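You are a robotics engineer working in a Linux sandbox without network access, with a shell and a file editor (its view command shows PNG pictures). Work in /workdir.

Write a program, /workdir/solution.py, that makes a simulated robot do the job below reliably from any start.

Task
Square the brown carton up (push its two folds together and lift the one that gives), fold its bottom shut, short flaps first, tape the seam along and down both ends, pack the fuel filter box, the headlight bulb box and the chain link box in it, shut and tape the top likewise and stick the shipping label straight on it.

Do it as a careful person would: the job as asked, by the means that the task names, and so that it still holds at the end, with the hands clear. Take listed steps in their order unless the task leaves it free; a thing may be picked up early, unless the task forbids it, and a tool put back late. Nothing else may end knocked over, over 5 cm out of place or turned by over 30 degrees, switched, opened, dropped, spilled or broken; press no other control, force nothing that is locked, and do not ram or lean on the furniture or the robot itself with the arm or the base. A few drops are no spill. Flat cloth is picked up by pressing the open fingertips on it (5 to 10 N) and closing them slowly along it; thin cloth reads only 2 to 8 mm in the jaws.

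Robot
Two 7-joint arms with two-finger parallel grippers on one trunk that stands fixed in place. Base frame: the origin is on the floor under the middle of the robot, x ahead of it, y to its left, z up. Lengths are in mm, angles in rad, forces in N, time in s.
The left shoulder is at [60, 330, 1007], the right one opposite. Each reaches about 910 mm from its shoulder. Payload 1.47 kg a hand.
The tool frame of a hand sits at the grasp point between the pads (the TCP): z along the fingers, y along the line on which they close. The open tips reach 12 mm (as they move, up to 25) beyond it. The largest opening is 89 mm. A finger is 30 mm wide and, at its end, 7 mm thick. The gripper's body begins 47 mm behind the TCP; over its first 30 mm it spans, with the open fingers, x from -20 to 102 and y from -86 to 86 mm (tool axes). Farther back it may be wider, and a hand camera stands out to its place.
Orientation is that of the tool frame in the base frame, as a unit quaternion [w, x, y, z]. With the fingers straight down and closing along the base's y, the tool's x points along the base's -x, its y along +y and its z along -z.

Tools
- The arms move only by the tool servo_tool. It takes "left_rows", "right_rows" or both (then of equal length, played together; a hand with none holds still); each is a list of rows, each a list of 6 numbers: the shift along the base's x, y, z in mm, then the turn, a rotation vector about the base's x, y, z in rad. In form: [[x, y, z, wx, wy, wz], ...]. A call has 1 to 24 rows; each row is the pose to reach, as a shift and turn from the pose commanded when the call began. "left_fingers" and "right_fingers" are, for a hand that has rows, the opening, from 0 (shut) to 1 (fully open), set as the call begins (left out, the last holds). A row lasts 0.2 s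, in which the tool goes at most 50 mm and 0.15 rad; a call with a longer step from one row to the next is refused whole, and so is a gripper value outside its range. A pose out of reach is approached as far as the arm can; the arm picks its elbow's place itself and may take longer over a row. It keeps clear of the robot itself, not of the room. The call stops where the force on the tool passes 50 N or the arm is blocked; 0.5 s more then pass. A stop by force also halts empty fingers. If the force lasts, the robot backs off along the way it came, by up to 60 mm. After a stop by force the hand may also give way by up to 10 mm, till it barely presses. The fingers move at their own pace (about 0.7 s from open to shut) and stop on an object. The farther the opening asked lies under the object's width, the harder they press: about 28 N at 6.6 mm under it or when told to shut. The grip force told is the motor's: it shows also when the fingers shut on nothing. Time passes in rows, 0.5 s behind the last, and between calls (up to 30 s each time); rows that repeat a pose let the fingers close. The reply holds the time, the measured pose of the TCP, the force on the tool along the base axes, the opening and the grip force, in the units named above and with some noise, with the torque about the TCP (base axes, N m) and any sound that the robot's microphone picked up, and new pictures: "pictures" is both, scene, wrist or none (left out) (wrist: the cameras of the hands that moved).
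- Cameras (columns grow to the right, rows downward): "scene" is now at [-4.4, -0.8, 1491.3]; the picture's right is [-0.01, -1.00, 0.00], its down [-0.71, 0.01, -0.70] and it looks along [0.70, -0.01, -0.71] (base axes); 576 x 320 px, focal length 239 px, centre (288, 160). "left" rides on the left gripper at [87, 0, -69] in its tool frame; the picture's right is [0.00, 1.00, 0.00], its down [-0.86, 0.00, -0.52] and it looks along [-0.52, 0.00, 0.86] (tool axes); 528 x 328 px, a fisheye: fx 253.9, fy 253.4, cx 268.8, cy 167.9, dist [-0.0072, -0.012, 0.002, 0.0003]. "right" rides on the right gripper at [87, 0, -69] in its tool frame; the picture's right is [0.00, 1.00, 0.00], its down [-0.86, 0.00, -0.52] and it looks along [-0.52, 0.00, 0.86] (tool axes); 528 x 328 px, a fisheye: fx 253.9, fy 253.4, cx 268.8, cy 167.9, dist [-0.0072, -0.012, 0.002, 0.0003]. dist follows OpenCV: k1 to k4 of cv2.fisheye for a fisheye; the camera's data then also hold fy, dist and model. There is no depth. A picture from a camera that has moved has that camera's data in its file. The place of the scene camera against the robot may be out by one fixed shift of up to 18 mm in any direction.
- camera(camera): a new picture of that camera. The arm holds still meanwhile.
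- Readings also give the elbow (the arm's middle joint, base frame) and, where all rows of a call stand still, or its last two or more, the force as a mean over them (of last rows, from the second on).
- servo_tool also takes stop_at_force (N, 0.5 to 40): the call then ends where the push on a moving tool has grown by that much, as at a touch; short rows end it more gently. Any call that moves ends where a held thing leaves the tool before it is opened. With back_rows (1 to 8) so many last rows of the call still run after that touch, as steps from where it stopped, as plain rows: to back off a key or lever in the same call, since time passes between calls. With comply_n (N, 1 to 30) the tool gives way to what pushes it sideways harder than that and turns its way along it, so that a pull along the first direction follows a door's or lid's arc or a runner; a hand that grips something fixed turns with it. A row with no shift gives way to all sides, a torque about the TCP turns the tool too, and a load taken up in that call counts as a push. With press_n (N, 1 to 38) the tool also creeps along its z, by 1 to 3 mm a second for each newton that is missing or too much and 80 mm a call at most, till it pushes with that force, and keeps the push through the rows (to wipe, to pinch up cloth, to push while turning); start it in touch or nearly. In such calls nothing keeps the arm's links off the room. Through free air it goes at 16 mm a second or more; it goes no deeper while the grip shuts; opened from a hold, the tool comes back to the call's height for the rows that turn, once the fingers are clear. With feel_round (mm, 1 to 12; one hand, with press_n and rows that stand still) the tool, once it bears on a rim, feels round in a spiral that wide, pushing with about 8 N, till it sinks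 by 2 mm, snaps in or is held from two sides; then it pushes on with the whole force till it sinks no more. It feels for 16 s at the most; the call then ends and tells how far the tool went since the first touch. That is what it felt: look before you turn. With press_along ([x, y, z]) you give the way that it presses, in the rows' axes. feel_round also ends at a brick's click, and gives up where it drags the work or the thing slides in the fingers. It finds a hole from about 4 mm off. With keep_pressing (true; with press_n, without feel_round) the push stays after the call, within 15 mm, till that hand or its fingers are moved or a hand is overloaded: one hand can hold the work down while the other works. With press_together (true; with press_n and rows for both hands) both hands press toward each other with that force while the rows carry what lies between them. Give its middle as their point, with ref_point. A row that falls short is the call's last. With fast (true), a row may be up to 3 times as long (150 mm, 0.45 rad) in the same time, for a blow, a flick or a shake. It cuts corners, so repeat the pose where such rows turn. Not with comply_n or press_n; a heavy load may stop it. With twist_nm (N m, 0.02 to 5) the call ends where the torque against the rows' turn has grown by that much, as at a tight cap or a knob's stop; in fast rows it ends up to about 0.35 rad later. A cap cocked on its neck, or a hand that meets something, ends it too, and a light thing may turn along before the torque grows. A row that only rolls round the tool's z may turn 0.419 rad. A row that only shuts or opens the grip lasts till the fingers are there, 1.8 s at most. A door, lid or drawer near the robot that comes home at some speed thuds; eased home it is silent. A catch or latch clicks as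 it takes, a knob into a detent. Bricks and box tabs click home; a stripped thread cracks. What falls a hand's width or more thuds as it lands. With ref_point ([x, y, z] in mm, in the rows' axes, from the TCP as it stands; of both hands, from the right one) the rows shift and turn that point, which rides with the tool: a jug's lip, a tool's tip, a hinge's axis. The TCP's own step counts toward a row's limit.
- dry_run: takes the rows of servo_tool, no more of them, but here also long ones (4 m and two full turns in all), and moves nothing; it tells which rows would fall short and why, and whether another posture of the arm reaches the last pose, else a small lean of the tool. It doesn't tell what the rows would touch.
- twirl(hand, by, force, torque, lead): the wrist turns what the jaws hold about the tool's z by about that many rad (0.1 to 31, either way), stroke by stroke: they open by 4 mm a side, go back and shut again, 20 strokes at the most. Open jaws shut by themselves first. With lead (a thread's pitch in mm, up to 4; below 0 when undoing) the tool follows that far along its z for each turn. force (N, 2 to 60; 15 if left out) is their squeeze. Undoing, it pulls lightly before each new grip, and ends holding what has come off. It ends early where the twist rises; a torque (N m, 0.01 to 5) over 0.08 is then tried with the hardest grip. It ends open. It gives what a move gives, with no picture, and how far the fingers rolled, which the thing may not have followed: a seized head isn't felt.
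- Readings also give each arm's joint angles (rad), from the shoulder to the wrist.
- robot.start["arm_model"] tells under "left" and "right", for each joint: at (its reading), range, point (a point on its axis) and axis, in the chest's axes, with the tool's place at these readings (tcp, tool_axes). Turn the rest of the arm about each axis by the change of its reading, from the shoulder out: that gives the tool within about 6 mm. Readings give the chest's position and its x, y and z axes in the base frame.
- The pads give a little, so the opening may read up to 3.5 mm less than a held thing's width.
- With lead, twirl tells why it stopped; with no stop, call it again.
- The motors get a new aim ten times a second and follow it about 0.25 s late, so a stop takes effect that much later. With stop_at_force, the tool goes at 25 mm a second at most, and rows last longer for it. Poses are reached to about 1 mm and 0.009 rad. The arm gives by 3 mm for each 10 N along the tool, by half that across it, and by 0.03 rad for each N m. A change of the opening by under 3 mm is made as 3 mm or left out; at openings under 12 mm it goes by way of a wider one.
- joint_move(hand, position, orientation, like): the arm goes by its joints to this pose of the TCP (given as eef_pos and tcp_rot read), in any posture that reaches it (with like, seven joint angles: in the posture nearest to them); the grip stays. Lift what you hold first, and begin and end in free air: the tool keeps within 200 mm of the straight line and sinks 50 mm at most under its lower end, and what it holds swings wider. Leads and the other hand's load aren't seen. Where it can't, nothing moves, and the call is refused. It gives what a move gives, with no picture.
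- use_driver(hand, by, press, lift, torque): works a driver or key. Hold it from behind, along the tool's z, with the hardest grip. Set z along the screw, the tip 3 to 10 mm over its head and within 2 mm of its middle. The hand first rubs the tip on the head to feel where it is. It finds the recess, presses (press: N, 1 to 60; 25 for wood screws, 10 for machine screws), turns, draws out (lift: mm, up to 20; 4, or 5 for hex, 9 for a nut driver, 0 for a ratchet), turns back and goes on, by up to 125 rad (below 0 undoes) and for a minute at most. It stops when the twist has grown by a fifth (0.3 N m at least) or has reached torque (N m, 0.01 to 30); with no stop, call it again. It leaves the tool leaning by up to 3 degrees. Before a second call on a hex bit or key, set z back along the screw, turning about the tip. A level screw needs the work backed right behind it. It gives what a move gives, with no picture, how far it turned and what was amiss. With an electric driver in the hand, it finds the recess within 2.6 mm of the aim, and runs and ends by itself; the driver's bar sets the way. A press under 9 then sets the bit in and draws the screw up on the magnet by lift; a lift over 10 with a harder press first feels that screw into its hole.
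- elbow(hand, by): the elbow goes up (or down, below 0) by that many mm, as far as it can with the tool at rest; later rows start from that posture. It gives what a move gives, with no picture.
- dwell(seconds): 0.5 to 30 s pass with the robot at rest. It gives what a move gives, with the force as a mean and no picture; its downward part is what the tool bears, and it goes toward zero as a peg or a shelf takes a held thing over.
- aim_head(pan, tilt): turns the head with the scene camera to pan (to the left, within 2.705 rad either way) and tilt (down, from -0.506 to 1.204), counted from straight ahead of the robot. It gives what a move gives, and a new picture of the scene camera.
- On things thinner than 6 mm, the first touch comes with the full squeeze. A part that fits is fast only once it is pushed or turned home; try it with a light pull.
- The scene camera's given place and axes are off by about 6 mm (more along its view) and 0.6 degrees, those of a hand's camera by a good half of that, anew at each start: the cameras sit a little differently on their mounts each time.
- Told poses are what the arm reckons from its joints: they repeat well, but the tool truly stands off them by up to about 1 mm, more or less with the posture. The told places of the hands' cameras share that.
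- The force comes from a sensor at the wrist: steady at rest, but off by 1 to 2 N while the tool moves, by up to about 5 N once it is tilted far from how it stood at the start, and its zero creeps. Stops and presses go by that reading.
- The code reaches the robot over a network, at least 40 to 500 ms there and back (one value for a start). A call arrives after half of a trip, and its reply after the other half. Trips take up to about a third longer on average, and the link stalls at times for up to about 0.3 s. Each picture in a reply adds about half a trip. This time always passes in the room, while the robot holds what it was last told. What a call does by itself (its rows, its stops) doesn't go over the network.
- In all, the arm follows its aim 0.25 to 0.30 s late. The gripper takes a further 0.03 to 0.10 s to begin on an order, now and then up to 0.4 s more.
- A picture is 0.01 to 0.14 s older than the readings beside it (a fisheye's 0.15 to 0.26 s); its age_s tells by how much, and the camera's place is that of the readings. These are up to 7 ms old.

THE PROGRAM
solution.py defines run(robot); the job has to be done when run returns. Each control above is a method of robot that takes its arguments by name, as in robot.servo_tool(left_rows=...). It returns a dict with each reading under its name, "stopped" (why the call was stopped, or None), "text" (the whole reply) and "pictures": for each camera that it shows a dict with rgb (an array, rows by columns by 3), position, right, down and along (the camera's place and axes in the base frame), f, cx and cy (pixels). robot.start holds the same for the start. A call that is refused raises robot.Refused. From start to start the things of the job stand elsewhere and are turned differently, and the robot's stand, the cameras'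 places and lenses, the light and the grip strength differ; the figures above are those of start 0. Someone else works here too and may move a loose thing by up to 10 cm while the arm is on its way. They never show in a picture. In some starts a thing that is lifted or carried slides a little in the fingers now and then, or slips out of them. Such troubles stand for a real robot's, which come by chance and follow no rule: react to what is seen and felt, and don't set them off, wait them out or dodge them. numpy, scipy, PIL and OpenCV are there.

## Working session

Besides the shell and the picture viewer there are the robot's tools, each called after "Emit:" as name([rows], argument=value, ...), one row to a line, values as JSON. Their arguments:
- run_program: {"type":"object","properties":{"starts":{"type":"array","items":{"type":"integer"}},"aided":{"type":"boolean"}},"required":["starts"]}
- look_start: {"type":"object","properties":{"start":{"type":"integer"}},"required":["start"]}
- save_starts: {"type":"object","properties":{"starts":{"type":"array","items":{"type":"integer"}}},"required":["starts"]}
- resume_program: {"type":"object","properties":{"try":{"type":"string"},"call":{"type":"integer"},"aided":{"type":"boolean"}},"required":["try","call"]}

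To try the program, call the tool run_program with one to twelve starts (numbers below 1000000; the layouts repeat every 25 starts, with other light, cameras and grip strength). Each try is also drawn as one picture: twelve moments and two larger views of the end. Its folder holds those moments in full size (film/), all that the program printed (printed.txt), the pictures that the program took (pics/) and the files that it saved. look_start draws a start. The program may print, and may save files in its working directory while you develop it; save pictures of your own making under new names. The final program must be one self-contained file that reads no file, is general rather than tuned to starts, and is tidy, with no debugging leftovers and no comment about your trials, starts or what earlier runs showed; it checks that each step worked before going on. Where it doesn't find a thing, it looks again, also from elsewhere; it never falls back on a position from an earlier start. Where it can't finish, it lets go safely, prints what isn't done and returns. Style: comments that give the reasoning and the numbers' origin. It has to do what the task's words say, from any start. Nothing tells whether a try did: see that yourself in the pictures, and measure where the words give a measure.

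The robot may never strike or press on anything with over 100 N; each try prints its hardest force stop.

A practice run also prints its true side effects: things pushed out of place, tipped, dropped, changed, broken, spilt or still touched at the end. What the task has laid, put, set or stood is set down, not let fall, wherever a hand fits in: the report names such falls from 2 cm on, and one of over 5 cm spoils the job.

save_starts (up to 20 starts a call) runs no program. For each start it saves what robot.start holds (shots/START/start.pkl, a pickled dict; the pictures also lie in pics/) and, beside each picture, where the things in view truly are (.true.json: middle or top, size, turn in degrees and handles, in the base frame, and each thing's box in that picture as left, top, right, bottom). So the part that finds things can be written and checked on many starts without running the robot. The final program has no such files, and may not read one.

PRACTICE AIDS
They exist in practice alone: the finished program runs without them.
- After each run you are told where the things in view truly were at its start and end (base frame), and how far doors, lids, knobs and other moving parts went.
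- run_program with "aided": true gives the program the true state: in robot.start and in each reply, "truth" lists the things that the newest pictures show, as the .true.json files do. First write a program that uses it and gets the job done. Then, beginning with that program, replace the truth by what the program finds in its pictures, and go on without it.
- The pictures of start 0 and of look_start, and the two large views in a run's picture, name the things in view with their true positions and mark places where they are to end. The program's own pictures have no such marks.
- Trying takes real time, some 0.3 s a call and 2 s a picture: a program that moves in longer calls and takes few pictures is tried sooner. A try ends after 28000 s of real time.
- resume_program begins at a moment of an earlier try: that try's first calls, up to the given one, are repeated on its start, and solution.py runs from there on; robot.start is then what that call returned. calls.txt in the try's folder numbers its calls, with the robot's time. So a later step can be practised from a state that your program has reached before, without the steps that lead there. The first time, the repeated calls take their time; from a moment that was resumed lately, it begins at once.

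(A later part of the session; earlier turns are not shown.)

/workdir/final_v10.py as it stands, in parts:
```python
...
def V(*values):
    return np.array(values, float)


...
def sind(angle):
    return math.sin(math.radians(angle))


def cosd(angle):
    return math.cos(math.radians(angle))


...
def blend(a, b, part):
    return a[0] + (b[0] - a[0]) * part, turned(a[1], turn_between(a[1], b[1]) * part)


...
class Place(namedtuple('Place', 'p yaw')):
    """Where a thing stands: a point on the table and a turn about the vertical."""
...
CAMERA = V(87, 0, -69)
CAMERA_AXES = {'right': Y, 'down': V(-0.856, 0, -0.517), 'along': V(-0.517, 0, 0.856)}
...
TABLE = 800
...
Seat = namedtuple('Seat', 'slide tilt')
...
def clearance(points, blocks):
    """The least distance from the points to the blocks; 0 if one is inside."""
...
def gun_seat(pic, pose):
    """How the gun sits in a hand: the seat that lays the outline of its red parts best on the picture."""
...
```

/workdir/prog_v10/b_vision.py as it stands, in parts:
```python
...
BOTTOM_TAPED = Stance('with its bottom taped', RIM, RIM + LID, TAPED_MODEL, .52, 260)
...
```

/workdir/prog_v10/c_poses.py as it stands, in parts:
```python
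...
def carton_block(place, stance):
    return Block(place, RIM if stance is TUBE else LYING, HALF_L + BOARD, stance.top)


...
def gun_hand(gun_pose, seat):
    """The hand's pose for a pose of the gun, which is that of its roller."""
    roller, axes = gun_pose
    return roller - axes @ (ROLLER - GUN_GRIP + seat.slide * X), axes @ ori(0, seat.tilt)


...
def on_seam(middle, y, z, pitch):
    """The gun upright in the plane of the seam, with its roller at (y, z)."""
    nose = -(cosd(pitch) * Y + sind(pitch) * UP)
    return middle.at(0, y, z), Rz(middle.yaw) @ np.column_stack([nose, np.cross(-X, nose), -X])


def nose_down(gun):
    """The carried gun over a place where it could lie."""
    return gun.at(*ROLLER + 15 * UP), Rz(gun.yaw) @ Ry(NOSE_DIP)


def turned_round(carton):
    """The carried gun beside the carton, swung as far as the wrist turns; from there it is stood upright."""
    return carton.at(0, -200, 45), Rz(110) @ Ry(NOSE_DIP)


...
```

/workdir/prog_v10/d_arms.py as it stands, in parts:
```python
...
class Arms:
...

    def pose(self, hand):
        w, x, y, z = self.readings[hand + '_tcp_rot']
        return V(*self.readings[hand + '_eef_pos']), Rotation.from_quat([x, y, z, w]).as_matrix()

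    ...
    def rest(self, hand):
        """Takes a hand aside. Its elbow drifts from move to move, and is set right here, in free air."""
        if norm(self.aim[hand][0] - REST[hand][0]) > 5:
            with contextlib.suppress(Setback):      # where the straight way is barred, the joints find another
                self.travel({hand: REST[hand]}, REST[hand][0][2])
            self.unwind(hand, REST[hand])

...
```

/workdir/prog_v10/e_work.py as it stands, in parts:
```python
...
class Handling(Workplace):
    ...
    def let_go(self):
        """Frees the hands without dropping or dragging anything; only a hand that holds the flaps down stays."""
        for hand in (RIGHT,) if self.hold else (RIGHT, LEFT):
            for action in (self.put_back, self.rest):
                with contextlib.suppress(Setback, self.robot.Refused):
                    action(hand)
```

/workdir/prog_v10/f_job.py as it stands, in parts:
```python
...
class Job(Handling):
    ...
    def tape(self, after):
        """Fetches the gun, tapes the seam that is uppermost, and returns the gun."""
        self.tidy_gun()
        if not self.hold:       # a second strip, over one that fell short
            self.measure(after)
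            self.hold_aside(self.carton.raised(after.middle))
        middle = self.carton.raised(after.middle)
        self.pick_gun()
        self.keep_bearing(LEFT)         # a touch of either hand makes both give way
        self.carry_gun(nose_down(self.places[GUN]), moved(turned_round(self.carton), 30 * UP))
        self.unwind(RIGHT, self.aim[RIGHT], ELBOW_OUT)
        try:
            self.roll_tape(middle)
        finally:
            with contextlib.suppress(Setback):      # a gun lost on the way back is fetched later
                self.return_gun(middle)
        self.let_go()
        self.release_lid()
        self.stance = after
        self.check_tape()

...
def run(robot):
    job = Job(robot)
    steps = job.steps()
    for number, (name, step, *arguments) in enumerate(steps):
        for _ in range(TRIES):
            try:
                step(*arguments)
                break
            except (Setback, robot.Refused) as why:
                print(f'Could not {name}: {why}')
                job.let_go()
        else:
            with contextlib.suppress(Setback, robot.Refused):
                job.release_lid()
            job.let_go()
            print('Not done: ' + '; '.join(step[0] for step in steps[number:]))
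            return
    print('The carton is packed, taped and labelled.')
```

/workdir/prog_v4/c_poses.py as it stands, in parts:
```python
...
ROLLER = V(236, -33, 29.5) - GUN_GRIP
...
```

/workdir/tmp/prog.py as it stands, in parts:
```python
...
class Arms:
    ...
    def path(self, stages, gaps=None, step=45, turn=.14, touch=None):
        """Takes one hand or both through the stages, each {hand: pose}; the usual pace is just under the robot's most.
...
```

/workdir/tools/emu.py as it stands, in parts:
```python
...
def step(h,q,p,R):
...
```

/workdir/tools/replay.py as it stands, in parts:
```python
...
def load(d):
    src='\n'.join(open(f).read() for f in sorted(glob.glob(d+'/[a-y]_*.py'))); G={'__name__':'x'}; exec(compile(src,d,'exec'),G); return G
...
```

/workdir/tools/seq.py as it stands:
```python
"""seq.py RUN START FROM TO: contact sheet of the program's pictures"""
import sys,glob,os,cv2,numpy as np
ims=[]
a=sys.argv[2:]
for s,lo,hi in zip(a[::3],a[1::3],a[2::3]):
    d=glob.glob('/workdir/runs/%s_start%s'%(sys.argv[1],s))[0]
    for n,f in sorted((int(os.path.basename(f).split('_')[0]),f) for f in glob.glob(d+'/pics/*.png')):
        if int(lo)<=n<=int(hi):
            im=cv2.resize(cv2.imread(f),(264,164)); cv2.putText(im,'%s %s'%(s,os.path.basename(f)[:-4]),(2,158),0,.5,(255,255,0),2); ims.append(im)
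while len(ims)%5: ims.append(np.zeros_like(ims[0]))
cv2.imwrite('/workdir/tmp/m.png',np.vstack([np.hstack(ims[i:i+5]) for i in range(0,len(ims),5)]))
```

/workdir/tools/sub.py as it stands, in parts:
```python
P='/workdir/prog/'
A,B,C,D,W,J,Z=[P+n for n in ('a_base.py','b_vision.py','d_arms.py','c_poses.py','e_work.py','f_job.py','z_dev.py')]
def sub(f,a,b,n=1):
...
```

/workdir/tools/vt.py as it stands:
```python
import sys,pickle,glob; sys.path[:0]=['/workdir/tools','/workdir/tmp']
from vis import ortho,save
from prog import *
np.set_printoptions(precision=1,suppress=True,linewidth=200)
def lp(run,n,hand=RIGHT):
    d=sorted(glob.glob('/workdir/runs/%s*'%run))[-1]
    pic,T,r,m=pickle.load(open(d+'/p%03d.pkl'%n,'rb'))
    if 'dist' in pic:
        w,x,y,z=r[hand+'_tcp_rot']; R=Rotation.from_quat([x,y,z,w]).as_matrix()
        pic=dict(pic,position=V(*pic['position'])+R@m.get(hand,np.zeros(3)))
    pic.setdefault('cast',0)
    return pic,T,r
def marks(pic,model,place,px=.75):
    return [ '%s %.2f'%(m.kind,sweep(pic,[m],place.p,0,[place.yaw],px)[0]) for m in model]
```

```bash
cd /workdir && cat > tools/lost.py <<'E'
"""lost.py RUN..: per strip, the number of right-hand pictures between the stroke's end and the next left picture, and after it"""
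import sys,glob,os
for run in sys.argv[1:]:
    out=[]
    for d in sorted(glob.glob('/workdir/runs/%s*'%run)):
        fs=sorted((int(os.path.basename(f).split('_')[0]),os.path.basename(f).split('_')[1][0]) for f in glob.glob(d+'/pics/*.png'))
        r=[]
        for i in range(1,len(fs)):
            if fs[i][0]-fs[i-1][0]>55:
                k=next((j for j in range(i,len(fs)) if fs[j][1]=='l'),len(fs))
                r.append(k-i-2)
        tail=len(fs)-1-max(j for j in range(len(fs)) if fs[j][1]=='l')
        out.append('%s:%s/%d'%(d[-3:],''.join(map(str,r)),tail))
    print(run,' '.join(out))
E
python3 tools/lost.py 069 072 074 078; python3 tools/seq.py 078 193 261 288 194 588 611 194 657 657 195 547 571 195 617 617 189 516 551
```

```text
069 150:444/4 151:44/4 152:444/4 153:44/4 154:44/4 155:44/4 156:444/4 157:24/4 158:44/4 159:44/4 160:44/4 161:44/4
072 162:44/4 163:44/4 164:44/4 165:44/4 166:44/4 167:44/4 168:44/4 169:44/4 170:44/4 171:44/4 172:14/4 174:44/4
074 173:44/4 175:34/4 176:44/4 177:244/4 178:44/4 179:44/4 180:44/4 181:44/4 182:44/4 183:44/4 184:44/4 186:44/4
078 185:44/4 187:44/4 188:44/4 189:44/4 190:44/4 191:44/4 192:44/4 193:24/4 194:43/10 195:43/10 196:44/4 202:44/4
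```

View /workdir/tmp/m.png

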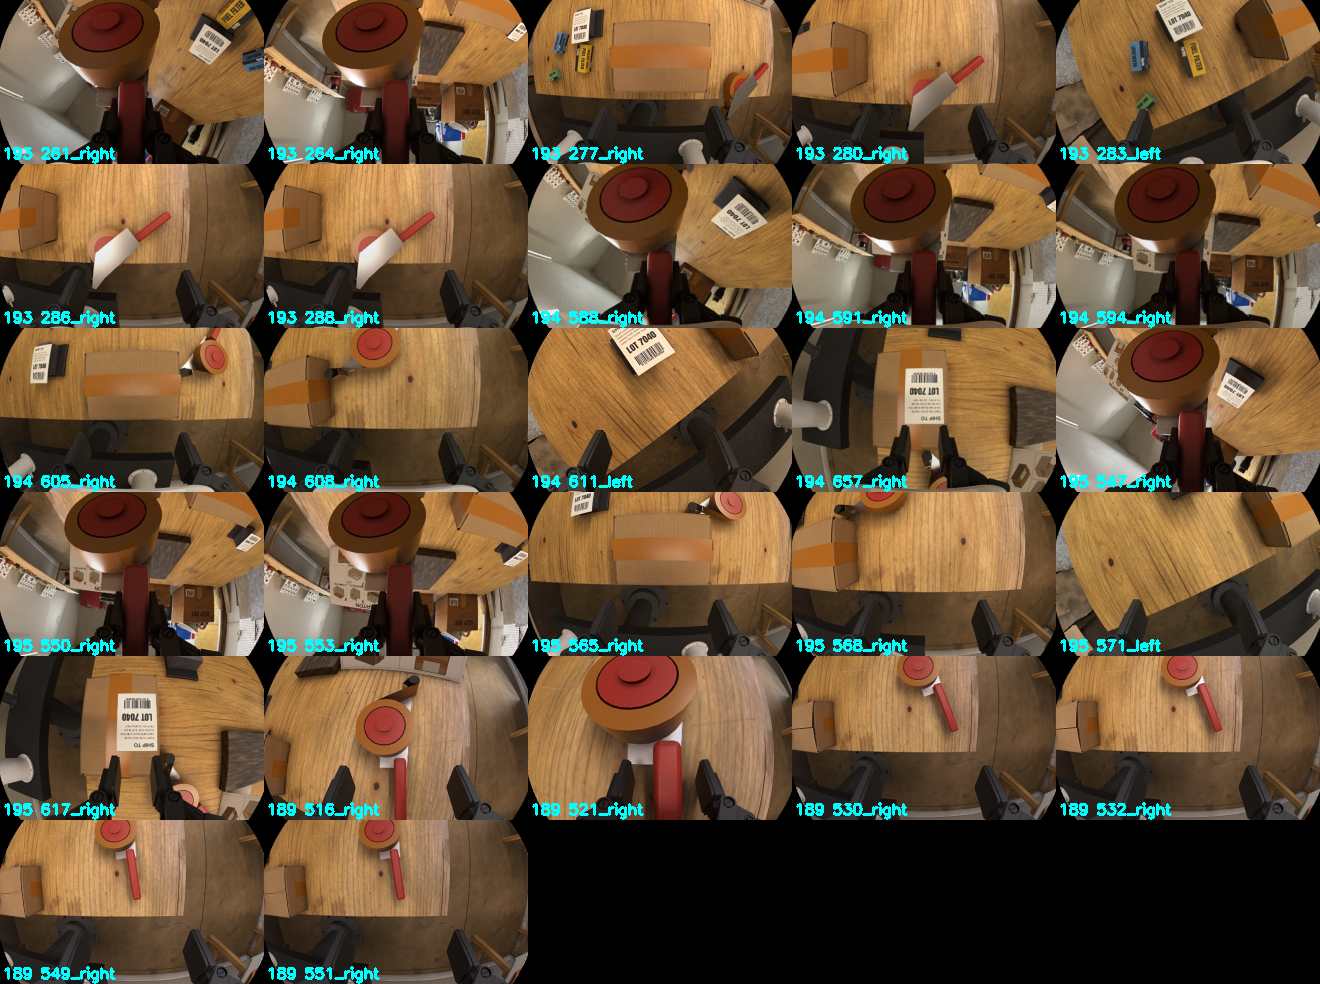

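```bash
cd /workdir
python3 - <<'E'
import pickle,numpy as np
np.set_printoptions(precision=1,suppress=True)
for run in ('077_start102','076_start102'):
    recs=pickle.load(open('/workdir/runs/%s/recs.pkl'%run,'rb'))
    print(run)
    for n,ch,d,T in recs:
        names=[c.split(':')[0] for c in ch]
        if n>540 and ('return_gun' in names and names[0]=='picture' or (run[:3]=='077' and 544<=n<=557)):
            print(n,names[:2],np.array(d['right_eef_pos']),np.round(d['right_tcp_rot'],3).tolist(),np.array(d['right_force']),(d['stopped'] or '')[:30])
E
for s in 193:236:246 194:540:552 195:502:514; do IFS=: read a b c <<< $s; echo $a; sed -n "${b},${c}p" runs/078_start$a/calls.txt | tr '\n' ';'; echo; done
grep -n "def nose_down" -B3 -A32 prog/c_poses.py
```

```text
077_start102
544 ['roll_to', 'roll_tape'] [ 501.9 -233.1 1115.4] [0.382, -0.009, 0.923, -0.041] [ 0.  -1.7  3.9] 
545 ['roll_to', 'roll_tape'] [ 502.4 -218.1 1115.3] [0.381, -0.009, 0.924, -0.041] [-0.2 -1.3  3.4] 
546 ['hold_aside', 'roll_tape'] [ 502.4 -218.2 1115.4] [0.381, -0.009, 0.924, -0.041] [ 0.2 -0.7  0. ] stopped in row 3 (left hand): 
547 ['hold_aside', 'roll_tape'] [ 502.5 -218.3 1115.4] [0.38, -0.008, 0.924, -0.039] [-0.5 -0.5 -3. ] 
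548 ['hold_aside', 'roll_tape'] [ 502.6 -218.1 1115.4] [0.381, -0.008, 0.924, -0.039] [-0.2 -0.7 -3. ] 
549 ['hold_aside', 'roll_tape'] [ 502.7 -218.2 1115.6] [0.38, -0.009, 0.924, -0.041] [-0.2 -0.5 -3. ] 
550 ['unwind', 'hold_aside'] [ 502.8 -218.2 1115.6] [0.38, -0.009, 0.924, -0.041] [-0.2 -0.8 -2.9] 
551 ['wait', 'unwind'] [ 502.8 -218.2 1115.6] [0.38, -0.009, 0.924, -0.041] [-0.2 -0.8 -2.9] 
552 ['hold_aside', 'roll_tape'] [ 502.8 -218.1 1115.6] [0.38, -0.009, 0.924, -0.041] [-0.2 -0.6 -2.9] 
553 ['keep_bearing', 'bear'] [ 502.7 -218.1 1115.6] [0.38, -0.009, 0.924, -0.041] [-0.2 -0.6 -3.1] 
554 ['keep_bearing', 'bear'] [ 502.6 -218.  1115.7] [0.38, -0.009, 0.924, -0.041] [-0.2 -0.7 -3.3] 
555 ['keep_bearing', 'bear'] [ 502.5 -218.  1115.7] [0.38, -0.009, 0.924, -0.041] [-0.2 -0.7 -3.4] 
556 ['roll_to', 'roll_tape'] [ 503.5 -217.6 1115.8] [0.38, -0.009, 0.924, -0.041] [-0.5 -1.1  0.3] 
557 ['roll_to', 'roll_tape'] [ 502.6 -217.1 1115.7] [0.382, -0.01, 0.923, -0.042] [-0.4 -0.8  3.5] 
587 ['picture', 'carry_gun'] [ 507.2   36.9 1058.6] [0.363, -0.107, 0.882, -0.28] [-0.1 -1.  -4. ] 
590 ['picture', 'carry_gun'] [ 501.3 -396.2 1158.6] [0.374, -0.01, 0.926, -0.044] [-0.2 -1.  -3.8] 
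593 ['picture', 'carry_gun'] [ 501.9 -396.9 1078.3] [0.374, -0.01, 0.926, -0.044] [-0.3 -0.8 -4. ] 
597 ['picture', 'carry_gun'] [ 545.1 -596.6  979.2] [-0.004, 0.996, 0.078, 0.044] [-0.1 -0.9 -4. ] 
076_start102
588 ['picture', 'carry_gun'] [ 507.    36.1 1058.2] [0.364, -0.11, 0.881, -0.281] [ 0.  -0.9 -4. ] 
591 ['picture', 'carry_gun'] [ 500.5 -396.5 1157.4] [0.383, -0.014, 0.923, -0.044] [-0.1 -0.8 -4. ] 
594 ['picture', 'carry_gun'] [ 499.9 -395.7 1076.4] [0.383, -0.013, 0.923, -0.043] [-0.3 -0.6 -3.8] 
598 ['picture', 'carry_gun'] [ 544.1 -597.9  978.6] [-0.005, 0.996, 0.084, 0.043] [-0.2 -0.6 -3.9] 
193
236 441.2 s dwell;237 441.4 s camera;238 444.3 s servo_tool;239 445.5 s dwell;240 445.8 s camera;241 448.4 s servo_tool;242 449.6 s dwell;243 449.8 s camera;244 451.5 s servo_tool;245 452.7 s dwell;246 452.9 s camera;
194
540 1060.6 s servo_tool;541 1065.7 s servo_tool;542 1067.0 s joint_move;543 1068.2 s dwell;544 1071.7 s servo_tool;545 1075.9 s servo_tool;546 1077.6 s joint_move;547 1078.9 s dwell;548 1082.4 s servo_tool;549 1083.7 s dwell;550 1083.9 s camera;551 1087.8 s servo_tool;552 1089.1 s dwell;
195
502 893.1 s servo_tool;503 898.0 s servo_tool;504 898.9 s joint_move;505 900.0 s dwell;506 903.2 s servo_tool;507 906.9 s servo_tool;508 908.3 s joint_move;509 909.4 s dwell;510 913.3 s servo_tool;511 914.4 s dwell;512 914.5 s camera;513 917.3 s servo_tool;514 918.4 s dwell;
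159-    return middle.at(0, y, z), Rz(middle.yaw) @ np.column_stack([nose, np.cross(-X, nose), -X])
160-
161-
162:def nose_down(gun):
163-    """The carried gun over a place where it could lie."""
164-    return gun.at(*ROLLER + 15 * UP), Rz(gun.yaw) @ Ry(NOSE_DIP)
165-
166-
167-def turned_round(carton):
168-    """The carried gun beside the carton, swung as far as the wrist turns; from there it is stood upright."""
169-    return carton.at(0, -200, 45), Rz(110) @ Ry(NOSE_DIP)
170-
171-
172-def fetching_plan(gun, lie, home, open_spot):
173-    """One stage of a stray gun's way home: where it goes, and the poses for taking it, letting go and coming free.
174-
175-    The wrist doesn't turn all round, so a gun that points at the robot is first swung sideways. One that doesn't lie
176-    on its plate is tipped over, each time to the right, where the leaning arm has room.
177-    """
178-    backward, target, tip = abs(gun.yaw) > 100, home, lie.tip
179-    if backward:
180-        target, tip = Place(open_spot, math.copysign(90, gun.yaw)).shifted(-GUN_MIDDLE), 0
181-    elif tip:
182-        target = Place(open_spot, 0).shifted(-GUN_MIDDLE, -lie.edge)
183-    grasp = leaned_into_reach(RIGHT, (gun.at(*lie.grip), ori(gun.yaw + 180 * backward, lie.tilt)))
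184-    turn = Rz(target.yaw - gun.yaw)
185-    end = open_spot + Rx(tip) @ (target.p + turn @ (grasp[0] - gun.p) - open_spot)
186-    return target, grasp, (end, Rx(tip) @ turn @ grasp[1]), (end + 20 * UP, turn @ grasp[1])
187-
188-
189-def tape_stroke():
190-    """(roller's middle, surface normal, pitch) in carton axes: up the right end, along the seam and down the left.
191-
192-    The roller is 12.5 mm in radius and the creases are notched, so it rounds a corner on an arc of 18 mm.
193-    """
194-    def point(y, z, slope, pitch):
```

```bash
cd /workdir && python3 - <<'E'
import glob,os,json,numpy as np
np.set_printoptions(precision=0,suppress=True,linewidth=200)
for d in sorted(glob.glob('runs/074*')+glob.glob('runs/078*')):
    fs=sorted((int(os.path.basename(f).split('_')[0]),f) for f in glob.glob(d+'/pics/*.json'))
    for i in range(1,len(fs)):
        if fs[i][0]-fs[i-1][0]>55 and fs[i][0]>450:
            J=[json.load(open(fs[k][1])) for k in (i-1,i+1,i+2)]
            print(d[5:],fs[i+2][0],np.array(J[1]['position'])-J[0]['position'],np.array(J[2]['position'])-J[0]['position'],np.array(J[2]['position']),np.round(J[2]['along'],2).tolist())
E
```

```text
074_start173 579 [ -0. -17. 116.] [ -1. -17.  36.] [ 387. -404. 1068.] [0.97, -0.03, -0.25]
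074_start175 669 [ -1. -17. 120.] [ -1. -16.  47.] [ 432. -391. 1072.] [0.97, -0.03, -0.26]
074_start176 581 [ -1. -17. 118.] [ -1. -16.  43.] [ 380. -409. 1071.] [0.97, -0.03, -0.25]
074_start177 720 [ -1. -16. 118.] [ -1. -17.  37.] [ 395. -396. 1067.] [0.97, -0.02, -0.24]
074_start177 854 [  1. -17. 117.] [  1. -16.  36.] [ 345. -411. 1065.] [0.97, 0.04, -0.25]
074_start178 610 [ -2. -16. 121.] [ -0. -16.  39.] [ 430. -396. 1069.] [0.97, -0.03, -0.25]
074_start179 599 [ -1. -16. 119.] [ -2. -16.  37.] [ 389. -393. 1074.] [0.96, -0.04, -0.29]
074_start180 581 [ -1. -17. 119.] [ -1. -17.  37.] [ 406. -426. 1066.] [0.97, -0.04, -0.26]
074_start181 576 [ -1. -16. 121.] [ -0. -16.  40.] [ 381. -406. 1070.] [0.96, -0.02, -0.27]
074_start182 627 [ -1. -16. 122.] [ -2. -17.  43.] [ 428. -424. 1071.] [0.96, -0.05, -0.29]
074_start183 588 [ -1. -16. 115.] [ -1. -16.  37.] [ 387. -446. 1069.] [0.96, -0.04, -0.27]
074_start184 578 [ -0. -15. 118.] [ -0. -15.  35.] [ 376. -401. 1070.] [0.96, -0.05, -0.29]
074_start186 571 [  1. -16. 114.] [  0. -17.  35.] [ 434. -418. 1065.] [0.97, -0.03, -0.26]
078_start185 595 [ -1. -17. 119.] [ -2. -16.  38.] [ 383. -456. 1067.] [0.97, -0.04, -0.25]
078_start187 614 [ -0. -16. 116.] [ -1. -16.  36.] [ 389. -423. 1066.] [0.97, -0.04, -0.26]
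078_start188 550 [  0. -16. 119.] [ -0. -15.  34.] [ 392. -395. 1063.] [0.97, -0.03, -0.24]
078_start189 655 [  0. -14. 112.] [  0. -14.  30.] [ 432. -393. 1072.] [0.95, -0.03, -0.31]
078_start190 585 [  1. -17. 119.] [  0. -17.  38.] [ 400. -400. 1064.] [0.97, 0.0, -0.24]
078_start191 580 [ -1. -17. 120.] [ -1. -17.  36.] [ 389. -424. 1068.] [0.96, -0.03, -0.27]
078_start192 565 [  1. -16. 119.] [  1. -16.  38.] [ 395. -430. 1068.] [0.96, -0.01, -0.27]
078_start193 622 [  0. -15. 117.] [ -0. -15.  39.] [ 388. -392. 1081.] [0.95, -0.04, -0.32]
078_start194 594 [ -1. -18. 115.] [ -0. -18.  34.] [ 339. -508. 1061.] [0.97, -0.02, -0.25]
078_start195 553 [  1. -15. 120.] [  1. -15.  50.] [ 391. -398. 1089.] [0.94, -0.03, -0.35]
078_start196 596 [  0. -16. 122.] [  1. -16.  37.] [ 384. -434. 1067.] [0.97, -0.02, -0.26]
078_start202 559 [ -1. -15. 117.] [ -1. -15.  36.] [ 384. -392. 1070.] [0.96, -0.06, -0.28]
```

```bash
cd /workdir && for s in 193:246:252 194:533:541 195:495:503 192:508:520 185:536:548; do IFS=: read a b c <<< $s; echo $a; sed -n "${b},${c}p" runs/078_start$a/calls.txt | tr '\n' ';'; echo; done; ls runs/078_start194 runs/078_start194/film; cat tools/slips.py | head -30; python3 tools/slips.py 056 057 058 059 064 2>&1 | cut -c1-200 | tail -50
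```

```text
193
246 452.9 s camera;247 457.5 s dwell;248 457.7 s camera;249 460.3 s servo_tool;250 461.2 s joint_move;251 462.4 s dwell;252 466.4 s servo_tool;
194
533 1046.5 s camera;534 1051.9 s servo_tool;535 1053.2 s dwell;536 1053.5 s camera;537 1055.6 s servo_tool;538 1056.9 s dwell;539 1057.2 s camera;540 1060.6 s servo_tool;541 1065.7 s servo_tool;
195
495 880.7 s camera;496 885.9 s servo_tool;497 887.0 s dwell;498 887.1 s camera;499 889.0 s servo_tool;500 890.1 s dwell;501 890.2 s camera;502 893.1 s servo_tool;503 898.0 s servo_tool;
192
508 912.5 s dwell;509 912.6 s camera;510 914.6 s servo_tool;511 915.7 s dwell;512 915.9 s camera;513 921.9 s servo_tool;514 925.1 s servo_tool;515 926.2 s dwell;516 926.4 s camera;517 929.3 s servo_tool;518 930.4 s dwell;519 931.2 s servo_tool;520 933.3 s servo_tool;
185
536 970.2 s dwell;537 970.4 s camera;538 972.3 s servo_tool;539 973.5 s dwell;540 973.6 s camera;541 979.9 s servo_tool;542 983.2 s servo_tool;543 984.4 s dwell;544 984.5 s camera;545 987.4 s servo_tool;546 988.6 s dwell;547 989.4 s servo_tool;548 991.8 s servo_tool;
runs/078_start194:
calls.txt
film
film.png
pics
printed.txt
solution.py

runs/078_start194/film:
00_0s.png
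01_37s.png
02_100s.png
03_143s.png
04_213s.png
05_307s.png
06_470s.png
07_647s.png
08_804s.png
09_942s.png
10_1161s.png
11_1315s.png
from vt import *
for run in sys.argv[1:]:
  for d in sorted(glob.glob('/workdir/runs/%s*'%run)):
    R=pickle.load(open(d+'/recs.pkl','rb')); t0={}
    for i in range(1,len(R)):
        n,c,r,T=R[i]; p=R[i-1][2]
        for h in HANDS:
            held=lambda r:r[h+'_gripper_force']>12 and r[h+'_finger_gap']>15
            if held(r) and not held(p): t0[h]=r['clock']
            if held(p) and r[h+'_finger_gap']<10:
                name='red tape gun' if h==RIGHT else None
                after=next((x[3][name] for x in R[i+3:] if name in x[3] and x[1][0].startswith('picture')),None) if name else None
                print(d[-12:],n,h,[x.split(':')[0] for x in c[:3]],'t %.0f-%.0f'%(p['clock']-t0[h],r['clock']-t0[h]),V(*p[h+'_eef_pos']).round(),V(*r[h+'_eef_pos']).round(),after and (V(*after['centre']).round(),after['yaw'],after['tilt']))
/056_start56 435 right ['tape', 'dev', 'dev'] t 5-8 [ 487. -549.  912.] [ 492. -527.  987.] (array([ 520., -609.,  829.]), 39.0, 0)
/056_start57 128 left ['travel', 'park', 'clear_away'] t 2-4 [606. -67. 912.] [ 612.    4. 1032.] None
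/056_start60 394 left ['take', 'pick_box', 'pack'] t 0-2 [522. 259. 835.] [522. 260. 915.] None
/056_start69 173 right ['tape', 'dev', 'dev'] t 4-7 [ 516. -677.  913.] [ 484. -624.  977.] (array([ 547., -643.,  829.]), -6.0, 0)
/057_start59 383 left ['travel', 'pack', 'dev'] t 3-5 [450. 200. 914.] [ 454.  154. 1050.] None
/057_start59 403 left ['take', 'pick_box', 'pack'] t 0-2 [455. 191. 834.] [455. 191. 914.] None
/057_start59 516 right ['tape', 'dev', 'dev'] t 55-60 [ 482. -460. 1142.] [ 502. -662.  913.] (array([ 558., -674.,  829.]), 22.0, 0)
/057_start65 380 left ['travel', 'pack', 'dev'] t 3-5 [489. 285. 914.] [ 489.  270. 1050.] None
/057_start65 397 left ['take', 'pick_box', 'pack'] t 0-1 [486. 285. 835.] [486. 285. 896.] None
/057_start73 68 left ['travel', 'park', 'clear_away'] t 3-8 [503.  34. 930.] [505. 419. 880.] None
/057_start73 360 left ['take', 'pick_box', 'pack'] t 0-2 [520. 421. 850.] [519. 420. 925.] None
/057_start76 304 left ['travel', 'pack', 'dev'] t 3-6 [493.  45. 930.] [ 493.   30. 1051.] None
/057_start76 432 right ['tape', 'dev', 'dev'] t 2-4 [ 589. -590.  913.] [ 569. -571.  946.] (array([ 626., -589.,  829.]), 7.0, 0)
058_start117 142 right ['tape', 'dev', 'dev'] t 2-4 [ 548. -696.  913.] [ 533. -645.  957.] (array([ 571., -687.,  829.]), 14.0, 0)
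058_start119 372 right ['tape', 'dev', 'dev'] t 123-128 [ 438. -508. 1213.] [ 508. -661.  929.] (array([ 553., -698.,  829.]), -1.0, 0)
058_start121 166 right ['take', 'pick_gun', 'tape'] t 0-2 [ 508. -522.  833.] [ 508. -523.  913.] (array([ 557., -508.,  829.]), 44.0, 0)
058_start121 231 right ['tape', 'dev', 'dev'] t 41-47 [ 490. -248. 1225.] [ 488. -501. 1214.] None
059_start108 166 right ['carry_gun', 'return_gun', 'tape'] t 30-36 [ 496. -438. 1197.] [ 516. -568. 1072.] None
059_start119 404 right ['return_gun', 'tape', 'dev'] t 124-127 [ 504. -555. 1007.] [ 505. -618.  942.] (array([ 559., -623.,  829.]), 56.0, 0)
064_start121 68 left ['travel', 'put_back', 'park'] t 3-7 [424.  23. 930.] [634. 252. 950.] None
064_start121 285 right ['carry_gun', 'return_gun', 'tape'] t 127-131 [ 488. -436. 1073.] [ 528. -527. 1024.] (array([ 648., -497.,  829.]), 151.0, 0)
064_start135 405 left ['pick_box', 'put_in', 'pack'] t 0-2 [522. 242. 834.] [521. 243. 914.] None
064_start136 522 right ['carry_gun', 'return_gun', 'tape'] t 148-152 [ 544. -424. 1078.] [ 579. -479. 1052.] (array([ 685., -506.,  849.]), -175.0, 90)
```

```bash
cd /workdir && ls runs | grep -E "^06[5-8]"; for r in runs/06[5-7]*; do echo $r; head -8 $r/log.txt | sed -E 's/ (bbf|btf|fbf|lbf|lw|rbf|ltf|rtf|ftf)-?[0-9]+//g' | cut -c1-200; done; grep -E "^.? (28[2-5]) " runs/064_start121/log.txt | cut -c1-250; grep -E "^.? (519|52[0-2]) " runs/064_start136/log.txt | cut -c1-250; grep -nE "ROLLER|GUN_|NOSE_DIP" prog/a_base.py prog/b_vision.py prog/c_poses.py | cut -c1-190; grep -n "def gun_model" -A16 prog/*.py | cut -c1-170; grep -n "def blocks_of" -A14 prog/*.py | cut -c1-170
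```

```text
065_start108
066_start101
067_start101
068_start101
runs/065_start108
== END before 4 call 139
. 140 locate:1003 trav  L[405,-463,936|F -0.3,-0.4,-0.3|g89] r[F 1,0,-5] C 431,-220,924 y-92 t90  
. 141 locate:1003 wait  r[F 1,0,-5]   
. 142 locate:1003 pict  L[405,-463,936|F -0.4,-0.1,-0.2|g89] r[F 1,0,-5] C 431,-220,924 y-92 t90  
Traceback (most recent call last):
  File "solution.py", line 1806, in run
    if DEV.get('after'): exec(DEV['after'], globals(), {'job': job, 'spy': spy})
                         ~~~~^^^^^^^^^^^^^^^^^^^^^^^^^^^^^^^^^^^^^^^^^^^^^^^^^^^
runs/066_start101
== END before 4 call 122
. 123 fetch_gun:1462 trav  l[F -1,-1,14] R[450,-560,1130|F -0.3,0.1,0.1|g89] C 428,-187,924 y-90 t90  
. 124 unwind:841   l[F -1,-1,14] R[449,-560,1131|F 0.1,-0.1,-0.1|g89]   
. 125 unwind:847 wait  l[F -1,-1,14]   
. 126 fetch_gun:1463 trav  l[F -1,-1,15] R[584,-587,892|F -0.4,-0.2,-0.1|g63]   
 127 reach_down:1081   l[F -1,-1,14] R[584,-586,832|F -0.1,0.3,0.4|g63]   
 128 take:1092 grip  l[F -1,-1,15] R[584,-586,833|F -0.6,0.1,-0.1|g22]   
. 129 fetch_gun:1468 trav  l[F -0,-1,14] R[508,-516,914|F -0.3,0.1,-3.9|g22]   
runs/067_start101
== END before 4 call 122
. 123 fetch_gun:1463 trav  l[F -1,-1,14] R[449,-560,1130|F -0.4,0.1,0.2|g89] C 428,-187,924 y-90 t90  
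. 124 unwind:842   l[F -1,-1,14] R[450,-560,1130|F 0.0,-0.2,0.0|g89]   
. 125 unwind:848 wait  l[F -1,-1,14]   
. 126 fetch_gun:1464 trav  l[F -1,-1,14] R[584,-586,894|F -0.1,-0.2,0.3|g63]   
 127 reach_down:1082   l[F -0,-1,14] R[583,-587,833|F -0.2,0.1,-0.1|g63]   
 128 take:1093 grip  l[F -0,-1,14] R[584,-586,833|F -1.5,0.1,0.0|g22]   
. 129 fetch_gun:1468 trav  l[F -0,-0,14] R[508,-507,920|F -0.4,-0.2,-3.9|g22]   
 282 carry_gun:1466   l[F 4,3,13] R[488,-436,1073|F 0.6,0.4,-3.6|g22]   
. 283 carry_gun:1467 wait  l[F 4,2,13]   
. 284 carry_gun:1467 pict  l[F 4,2,13] R[488,-436,1073|F 0.6,0.4,-3.7|g22]   
 285 carry_gun:1466   l[F 4,3,2] R[528,-527,1024|F 0.3,0.4,0.1|g0]   !STOP stopped in row 11 (right hand): the held thing left the tool; the commanded pose is now the measured one
 519 carry_gun:1466   l[F -1,-0,12] R[544,-424,1077|F 0.4,1.2,-3.7|g22]   
. 520 carry_gun:1467 wait  l[F -1,-0,12]   
. 521 carry_gun:1467 pict  l[F -1,-0,12] R[544,-424,1078|F 0.7,1.2,-3.7|g22]   
 522 carry_gun:1466   R[579,-479,1052|F 0.5,1.0,1.0|g0] bbf90 btf90 ftf90 lbf90 ltf90 lw90 rbf90 rtf90 C 627,-209,850 y-90 t90  !STOP stopped in row 7 (right hand): the held thing left the tool; the commanded pose is now the measured one
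prog/a_base.py:184:GUN_HANDLE = 23                 # its width
prog/a_base.py:185:GUN_MIDDLE = 90
prog/a_base.py:186:GUN_GRIP = V(35, 0, 33)
prog/a_base.py:188:ROLLER = V(236, -33, 29.5)
prog/b_vision.py:99:GUN_MODEL = [Mark('red', 40, -58, 66, -9, 9, 2), Mark('red', 55, 104, 156, 2, 54, 2),
prog/b_vision.py:107:PLATE_DOWN = Lie(GUN_MODEL, GUN_GRIP, 0, [GUN_HANDLE])
prog/b_vision.py:115:               V(22, 0, 33), 0, [GUN_HANDLE], -82, 78)
prog/b_vision.py:119:MODELS = {FLAT: ([FLAT_MODEL], .55), GUN: ([GUN_MODEL], .72), LABEL: ([label_model(LABEL_HEIGHT)], .7),
prog/b_vision.py:242:    rim += [(V(x, side * GUN_HANDLE / 2, 38), side * Y) for x in (56, 60, 64) for side in (-1, 1)]
prog/b_vision.py:243:    points = V(*(point + out * normal - GUN_GRIP for point, normal in rim for out in (-2.5, -1, 1, 2.5)))
prog/c_poses.py:119:GUN_TILT = 45               # of the hand on the handle; so the wrist has the range for the whole stroke
prog/c_poses.py:122:NOSE_DIP = 40
prog/c_poses.py:127:ROLLER_GIVE = {STEEP_PITCH: V([0, 0, 0], [0, 1.4, 0], [0, 0, .35]),
prog/c_poses.py:129:ROLLER_PLAY = 11            # mm that the gun's play in the jaws takes up at the first wall, and gives back at the last
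prog/c_poses.py:141:    return gun_hand((gun.at(*ROLLER), Rz(gun.yaw)), seat)
prog/c_poses.py:147:    return roller - axes @ (ROLLER - GUN_GRIP + seat.slide * X), axes @ ori(0, seat.tilt)
prog/c_poses.py:153:    return pose[0] + axes @ (ROLLER - GUN_GRIP + seat.slide * X), axes
prog/c_poses.py:164:    return gun.at(*ROLLER + 15 * UP), Rz(gun.yaw) @ Ry(NOSE_DIP)
prog/c_poses.py:169:    return carton.at(0, -200, 45), Rz(110) @ Ry(NOSE_DIP)
prog/c_poses.py:180:        target, tip = Place(open_spot, math.copysign(90, gun.yaw)).shifted(-GUN_MIDDLE), 0
prog/c_poses.py:182:        target = Place(open_spot, 0).shifted(-GUN_MIDDLE, -lie.edge)
prog/a_base.py:196:def blocks_of(name, place):
prog/a_base.py-197-    """The room that a loose thing takes up."""
prog/a_base.py-198-    if name in BOXES:
prog/a_base.py-199-        box = BOXES[name]
prog/a_base.py-200-        return [Block(place, box.length / 2, box.width / 2, box.height)]
prog/a_base.py-201-    if name == FLAT:
prog/a_base.py-202-        return [Block(place, RIM, FOLD, 3 * BOARD)]
prog/a_base.py-203-    if name == LABEL:       # with the column and the foot of its stand
prog/a_base.py-204-        return [Block(place.shifted(5), 63, 39, LABEL_HEIGHT + 2), Block(place.shifted(18), 55, 55, 15)]
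prog/a_base.py-205-    return [Block(place.shifted(10), 70, 12, 42),               # the gun's handle,
prog/a_base.py-206-            Block(place.shifted(130, 28), 0, 0, 58, 56),        # roll
prog/a_base.py-207-            Block(place.shifted(215, -15), 20, 15, 58, 15)]     # and nose
prog/a_base.py-208-
prog/a_base.py-209-
prog/a_base.py-210-def clearance(points, blocks):
```

```bash
cd /workdir && cat > tools/gunclear.py <<'E'
import sys; sys.path.insert(0,'/workdir')
from final_v10 import *
np.set_printoptions(precision=0,suppress=True)
ring=lambda x,y,r,zs:[(x+r*cosd(a),y+r*sind(a),z) for a in range(0,360,15) for z in zs]
pts=V(*ring(130,28,56,(0,30,58)),*ring(236,-33,13,(0,30,58)),*[p for x in (195,235) for y in (-30,0) for p in ring(x,y,15,(0,58))],
      *[(x,y,z) for x in (-60,80) for y in (-12,12) for z in (0,42)])
carton=Place(V(500,-180,TABLE),0); home=Place(V(480,-600,TABLE),10)
legs=itertools.pairwise([on_seam(carton,-200,70,85),turned_round(carton),nose_down(home)])
for k,leg in enumerate(legs):
    for part in np.linspace(0,1,9):
        p,R=blend(*leg,part); P=p+(pts-ROLLER)@R.T
        print(k,'%.2f'%part,'TCP',gun_hand((p,R),Seat(3,45))[0],'above table %.0f'%(P[:,2].min()-TABLE),'from carton %.0f'%clearance(P,[carton_block(carton,BOTTOM_TAPED)]))
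E
python3 tools/gunclear.py; sed -n 228,262p prog/b_vision.py; sed -n 116,160p prog/c_poses.py
```

```text
0 0.00 TCP [ 496. -395. 1076.] above table 56 from carton 76
0 0.12 TCP [ 511. -411. 1071.] above table 50 from carton 75
0 0.25 TCP [ 523. -429. 1063.] above table 43 from carton 71
0 0.38 TCP [ 532. -448. 1053.] above table 36 from carton 68
0 0.50 TCP [ 538. -467. 1041.] above table 30 from carton 66
0 0.62 TCP [ 539. -487. 1027.] above table 24 from carton 65
0 0.75 TCP [ 537. -505. 1012.] above table 20 from carton 64
0 0.88 TCP [ 531. -521.  996.] above table 16 from carton 64
0 1.00 TCP [ 522. -536.  979.] above table 13 from carton 64
1 0.00 TCP [ 522. -536.  979.] above table 13 from carton 64
1 0.12 TCP [ 515. -563.  979.] above table 13 from carton 89
1 0.25 TCP [ 508. -583.  979.] above table 13 from carton 113
1 0.38 TCP [ 504. -596.  979.] above table 13 from carton 132
1 0.50 TCP [ 503. -603.  979.] above table 13 from carton 153
1 0.62 TCP [ 508. -603.  978.] above table 13 from carton 180
1 0.75 TCP [ 519. -600.  978.] above table 13 from carton 184
1 0.88 TCP [ 536. -594.  978.] above table 13 from carton 191
1 1.00 TCP [ 561. -586.  978.] above table 13 from carton 206


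def taped(pic, middle, y, z):
    """Whether there is tape on the carton's middle line at (y, z); it is redder than the card by 0.2 or more."""
    def redness(xs):
        return np.median(tones(pic, V([middle.at(x, y, z) for x in xs])) @ V(0, 1, -1))
    return redness(range(-14, 15, 2)) - redness([s * x for s in (-1, 1) for x in range(40, 66, 3)]) > .12


def gun_seat(pic, pose):
    """How the gun sits in a hand: the seat that lays the outline of its red parts best on the picture."""
    normals = [V(cosd(angle), sind(angle), 0) for angle in range(60, 301, 10)]      # the hub's far rim is out of view
    rim = [(HUB + HUB_RADIUS * normal, normal) for normal in normals]
    rim += [(V(68, y, 39), X) for y in range(-8, 9, 2)]                             # the handle's front end
    rim += [(V(x, side * GUN_HANDLE / 2, 38), side * Y) for x in (56, 60, 64) for side in (-1, 1)]
    points = V(*(point + out * normal - GUN_GRIP for point, normal in rim for out in (-2.5, -1, 1, 2.5)))
    seats = [Seat(slide, tilt) for slide in range(-10, 100) for tilt in range(35, 75)]
    scores = []
    for play in (-2, 0, 2):     # sideways in the jaws
        placed = V(*((points + V(seat.slide, play, 0)) @ ori(0, seat.tilt) for seat in seats)) @ pose[1].T + pose[0]
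        scores.append(response(tones(pic, placed), 'red', 0, 1) @ np.tile([1, 1, -1, -1], len(rim)))
    return seats[np.argmax(np.max(scores, 0))]


def mount_error(pics):
    """How far a hand camera sits off its told place (tool axes), from where it sees the open fingertips."""
    camera = dict(pics[0], position=CAMERA, **CAMERA_AXES)
    # The dark fingers stay put while the table passes behind them, so each pixel's brightest value outlines them.
    image = np.float32(np.minimum(np.max([pic['rgb'][..., 0] for pic in pics], 0), 150))
    corner = np.zeros((41, 81), np.float32)     # dark within the outer side and the tip; 4 pixels to a mm
    corner[15:20, :38], corner[21:26, :38] = -1 / 190, 1 / 190
    corner[:18, 35:40] -= 1 / 90
    corner[:18, 41:46] += 1 / 90
    ys, zs = np.arange(35, 70, .25), np.arange(-12, 32, .25)
    A, b = np.zeros((3, 3)), np.zeros(3)        # least squares: the shift that brings both rays onto the true corners

# ---------------------------------------------------------------- taping

GUN_TILT = 45               # of the hand on the handle; so the wrist has the range for the whole stroke
# The gun is carried aslant, with its nose just over the table. So its weight twists it in the jaws by a quarter less
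# than when level, and if it slips out it doesn't fall far, and lands on its usual side.
NOSE_DIP = 40
# The handle's angle above the way along the seam. The gun's plate clears the first wall from 85 degrees on,
# and the last one up to 45.
STEEP_PITCH, LOW_PITCH = 95, 40
# How far the roller gives way (mm per N, carton axes): the arm's give, and the wrist's on a lever of 200 mm.
ROLLER_GIVE = {STEEP_PITCH: V([0, 0, 0], [0, 1.4, 0], [0, 0, .35]),
               LOW_PITCH: V([0, 0, 0], [0, 1.3, -.47], [0, -.47, .55])}
ROLLER_PLAY = 11            # mm that the gun's play in the jaws takes up at the first wall, and gives back at the last
TAPE_HOLDS = -30            # with the roller this far along, a third of the seam is stuck and holds the flaps


def at_pitch(values, pitch):
    """What is known for the steep and the low pitch, for one between them."""
    part = (pitch - LOW_PITCH) / (STEEP_PITCH - LOW_PITCH)
    return part * values[STEEP_PITCH] + (1 - part) * values[LOW_PITCH]


def gun_grasp(gun, seat):
    """The right hand on the gun where it lies."""
    return gun_hand((gun.at(*ROLLER), Rz(gun.yaw)), seat)


def gun_hand(gun_pose, seat):
    """The hand's pose for a pose of the gun, which is that of its roller."""
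    roller, axes = gun_pose
    return roller - axes @ (ROLLER - GUN_GRIP + seat.slide * X), axes @ ori(0, seat.tilt)


def held_gun(pose, seat):
    """The converse of gun_hand."""
    axes = pose[1] @ ori(0, seat.tilt).T
    return pose[0] + axes @ (ROLLER - GUN_GRIP + seat.slide * X), axes


def on_seam(middle, y, z, pitch):
    """The gun upright in the plane of the seam, with its roller at (y, z)."""
    nose = -(cosd(pitch) * Y + sind(pitch) * UP)
    return middle.at(0, y, z), Rz(middle.yaw) @ np.column_stack([nose, np.cross(-X, nose), -X])
```

```bash
cd /workdir && cat > tools/seats.py <<'E'
import sys,glob,os,json,pickle; sys.path.insert(0,'/workdir')
from final_v10 import *
from PIL import Image
np.set_printoptions(precision=2,suppress=True,linewidth=200)
C=np.column_stack([CAMERA_AXES[k] for k in ('right','down','along')])
for d in sorted(glob.glob('/workdir/runs/%s*'%sys.argv[1])):
    fs=sorted((int(os.path.basename(f).split('_')[0]),f) for f in glob.glob(d+'/pics/*.json')); o=[]
    for i in range(1,len(fs)):
        if fs[i][0]-fs[i-1][0]>55:
            for k in (i-3,i-1,i,i+1,i+2,i+3):
                J=json.load(open(fs[k][1])); pic={a:(V(*b) if isinstance(b,list) else b) for a,b in J.items()}
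                pic['rgb']=np.array(Image.open(fs[k][1][:-5]+'.png').convert('RGB')); pic['cast']=0
                R=np.column_stack([pic[a] for a in ('right','down','along')])@C.T
                s=gun_seat(pic,(pic['position']-R@CAMERA,R)); o.append('%3d/%d'%s)
            o.append(' |')
    print(d[-3:],*o)
E
python3 tools/seats.py 078; python3 - <<'E'
import pickle,numpy as np
np.set_printoptions(precision=2,suppress=True,linewidth=200)
for run,ns in (('064_start121',(281,284,285)),('064_start136',(518,521,522)),('077_start102',(590,593,594,595))):
    for n,ch,d,T in pickle.load(open('/workdir/runs/%s/recs.pkl'%run,'rb')):
        if n in ns: print(run,n,np.array(d['right_joint angles']),d['right_gripper_force'],d['right_finger_gap'],d['right_ft_torque'],d.get('heard'))
E
```

```text
185   5/45   3/44   4/46   4/46   4/46   4/46  |   3/45   3/45   4/46   4/46   4/46   4/46  |
187   2/43   2/43   3/44   3/44   3/44   3/45  |   1/44   1/44   2/45   2/45   2/45   4/46  |
188   1/44   1/44   2/45   2/45   2/45   2/46  |   1/43   3/44   2/45   2/44   1/45   4/46  |
189   4/44   7/45   8/45   8/45   8/45  10/48  |   3/45   4/45   5/45   5/45   4/45   5/47  |
190   1/45   0/44   1/45   8/46   8/46   9/47  |   1/45   1/45   2/46   3/46   3/46   2/46  |
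191   4/46   6/46   5/46   5/46   5/46   5/47  |   6/47   6/47   6/46   8/47   6/46   6/47  |
192   4/44   4/44   5/45   5/45   5/45   5/45  |   5/44   5/44   7/45   6/46   5/45   6/46  |
193   6/49   6/49   7/49   7/49 -10/35  19/72  |   7/49   8/49   8/49  12/49  12/49  12/50  |
194   2/52   8/54   8/54   9/54   9/54  15/59  |  -1/49   0/49   2/50   2/50   2/50 -10/35  |
195   3/45   4/44   3/44   3/44   3/44   8/49  |   4/48   5/48   5/50  14/50  14/50 -10/35  |
196   6/42   6/41   7/42   7/42   7/42   7/43  |   6/43   5/42   5/42   6/43   6/43   6/44  |
202   1/47   1/47   0/48   0/48   0/48   2/48  |  -1/47  -1/46   0/47   1/48   1/48   1/48  |
064_start121 281 [ 0.98 -0.98 -0.67  2.11 -0.94  1.19 -2.74] 21.4 22.0 [0.05, 0.11, -0.06] snap
064_start121 284 [ 0.87 -1.1  -0.89  2.52 -1.22  0.89 -2.58] 21.7 22.0 [0.07, 0.12, -0.04] snap
064_start121 285 [ 1.22 -0.67 -1.31  1.99 -0.77  1.19 -2.22] 18.3 0.0 [-0.06, 0.05, -0.01] snap
064_start136 518 [ 0.64 -0.62 -0.69  2.25 -0.62  0.66 -2.93] 28.4 22.0 [0.02, 0.12, -0.13] snap
064_start136 521 [ 0.59 -0.57 -0.77  2.44 -0.72  0.41 -2.87] 27.3 22.0 [0.01, 0.15, -0.13] snap
064_start136 522 [ 0.72 -0.2  -0.94  2.09 -0.29  0.73 -2.73] 22.7 0.0 [-0.1, 0.14, -0.07] snap
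077_start102 590 [ 0.75 -0.85 -0.65  2.34 -0.85  0.85 -2.71] 27.4 21.9 [0.21, 0.08, 0.16] snap
077_start102 593 [ 0.69 -0.82 -0.74  2.53 -0.99  0.63 -2.62] 27.8 21.9 [0.19, 0.04, 0.13] snap
077_start102 594 [ 0.52  0.5  -1.34  1.77  0.58  1.34 -2.18] 28.1 21.9 [-0.18, 0.01, 0.0] snap
077_start102 595 [ 0.55  0.72 -1.45  1.7   0.81  1.37 -1.18] 28.0 21.9 [0.02, 0.18, 0.01] snap
```

```bash
cd /workdir && python3 - <<'E'
def rep(f,a,b):
    f='prog/'+f; s=open(f).read()
    assert s.count(a)==1,a
    open(f,'w').write(s.replace(a,b))
rep('d_arms.py','''    def pose(self, hand):
''','''    @contextlib.contextmanager
    def attempt(self, what):
        """Ends a piece of work at a setback, and tells of it: a drop or a knock should not pass unnoticed."""
        try:
            yield
        except (Setback, self.robot.Refused) as why:
            print(f'Could not {what}: {why}')

    def pose(self, hand):
''')
rep('d_arms.py','''            with contextlib.suppress(Setback):      # where the straight way is barred, the joints find another
''','''            with self.attempt(f'take the {hand} hand straight aside'):      # else the joints find another way
''')
rep('e_work.py','''                with contextlib.suppress(Setback, self.robot.Refused):
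''','''                with self.attempt(f'free the {hand} hand'):
''')
rep('f_job.py','''            with contextlib.suppress(Setback):      # a gun lost on the way back is fetched later
''','''            with self.attempt('take the tape gun back'):        # if it is lost on the way, it is fetched later
''')
rep('f_job.py','''            try:
                step(*arguments)
                break
            except (Setback, robot.Refused) as why:
                print(f'Could not {name}: {why}')
                job.let_go()
        else:
            with contextlib.suppress(Setback, robot.Refused):
''','''            with job.attempt(name):
                step(*arguments)
                break
            job.let_go()
        else:
            with job.attempt('let go of the carton'):
''')
E
grep -n "suppress\|except" prog/[a-f]*.py; python3 tools/build.py final && python3 tools/lint.py; cp solution.py final_v11.py; rm -rf prog_v11; cp -r prog prog_v11
python3 - <<'E'
# control flow of run(): retry, give up, success
import sys; sys.path.insert(0,'/workdir')
import final_v11 as s
class R:
    class Refused(Exception): pass
    start={h+k:v for h in ('left','right') for k,v in (('_eef_pos',[0,0,0]),('_tcp_rot',[1,0,0,0]))}
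for fails in (0,2,99):
    n=[0]; lets=[0]
    def flaky():
        n[0]+=1
        if n[0]<=fails: raise (s.Setback if n[0]%2 else R.Refused)('x')
    s.Job.steps=lambda self:[('a',flaky),('b',lambda:None)]
    s.Job.let_go=lambda self:lets.__setitem__(0,lets[0]+1)
    s.run(R()); print('  ->',fails,n,lets)
E
```

```text
prog/d_arms.py:48:        except (Setback, self.robot.Refused) as why:
prog/d_arms.py:73:            except self.robot.Refused:      # the joints' way would swing too wide: get nearer first
unused ['run', '_']
undefined ['why'] []
long [] 1733 lines
The carton is packed, taped and labelled.
  -> 0 [1] [0]
Could not a: x
Could not a: x
The carton is packed, taped and labelled.
  -> 2 [3] [2]
Could not a: x
Could not a: x
Could not a: x
Could not a: x
Could not a: x
Could not a: x
Not done: a; b
  -> 99 [6] [7]
```

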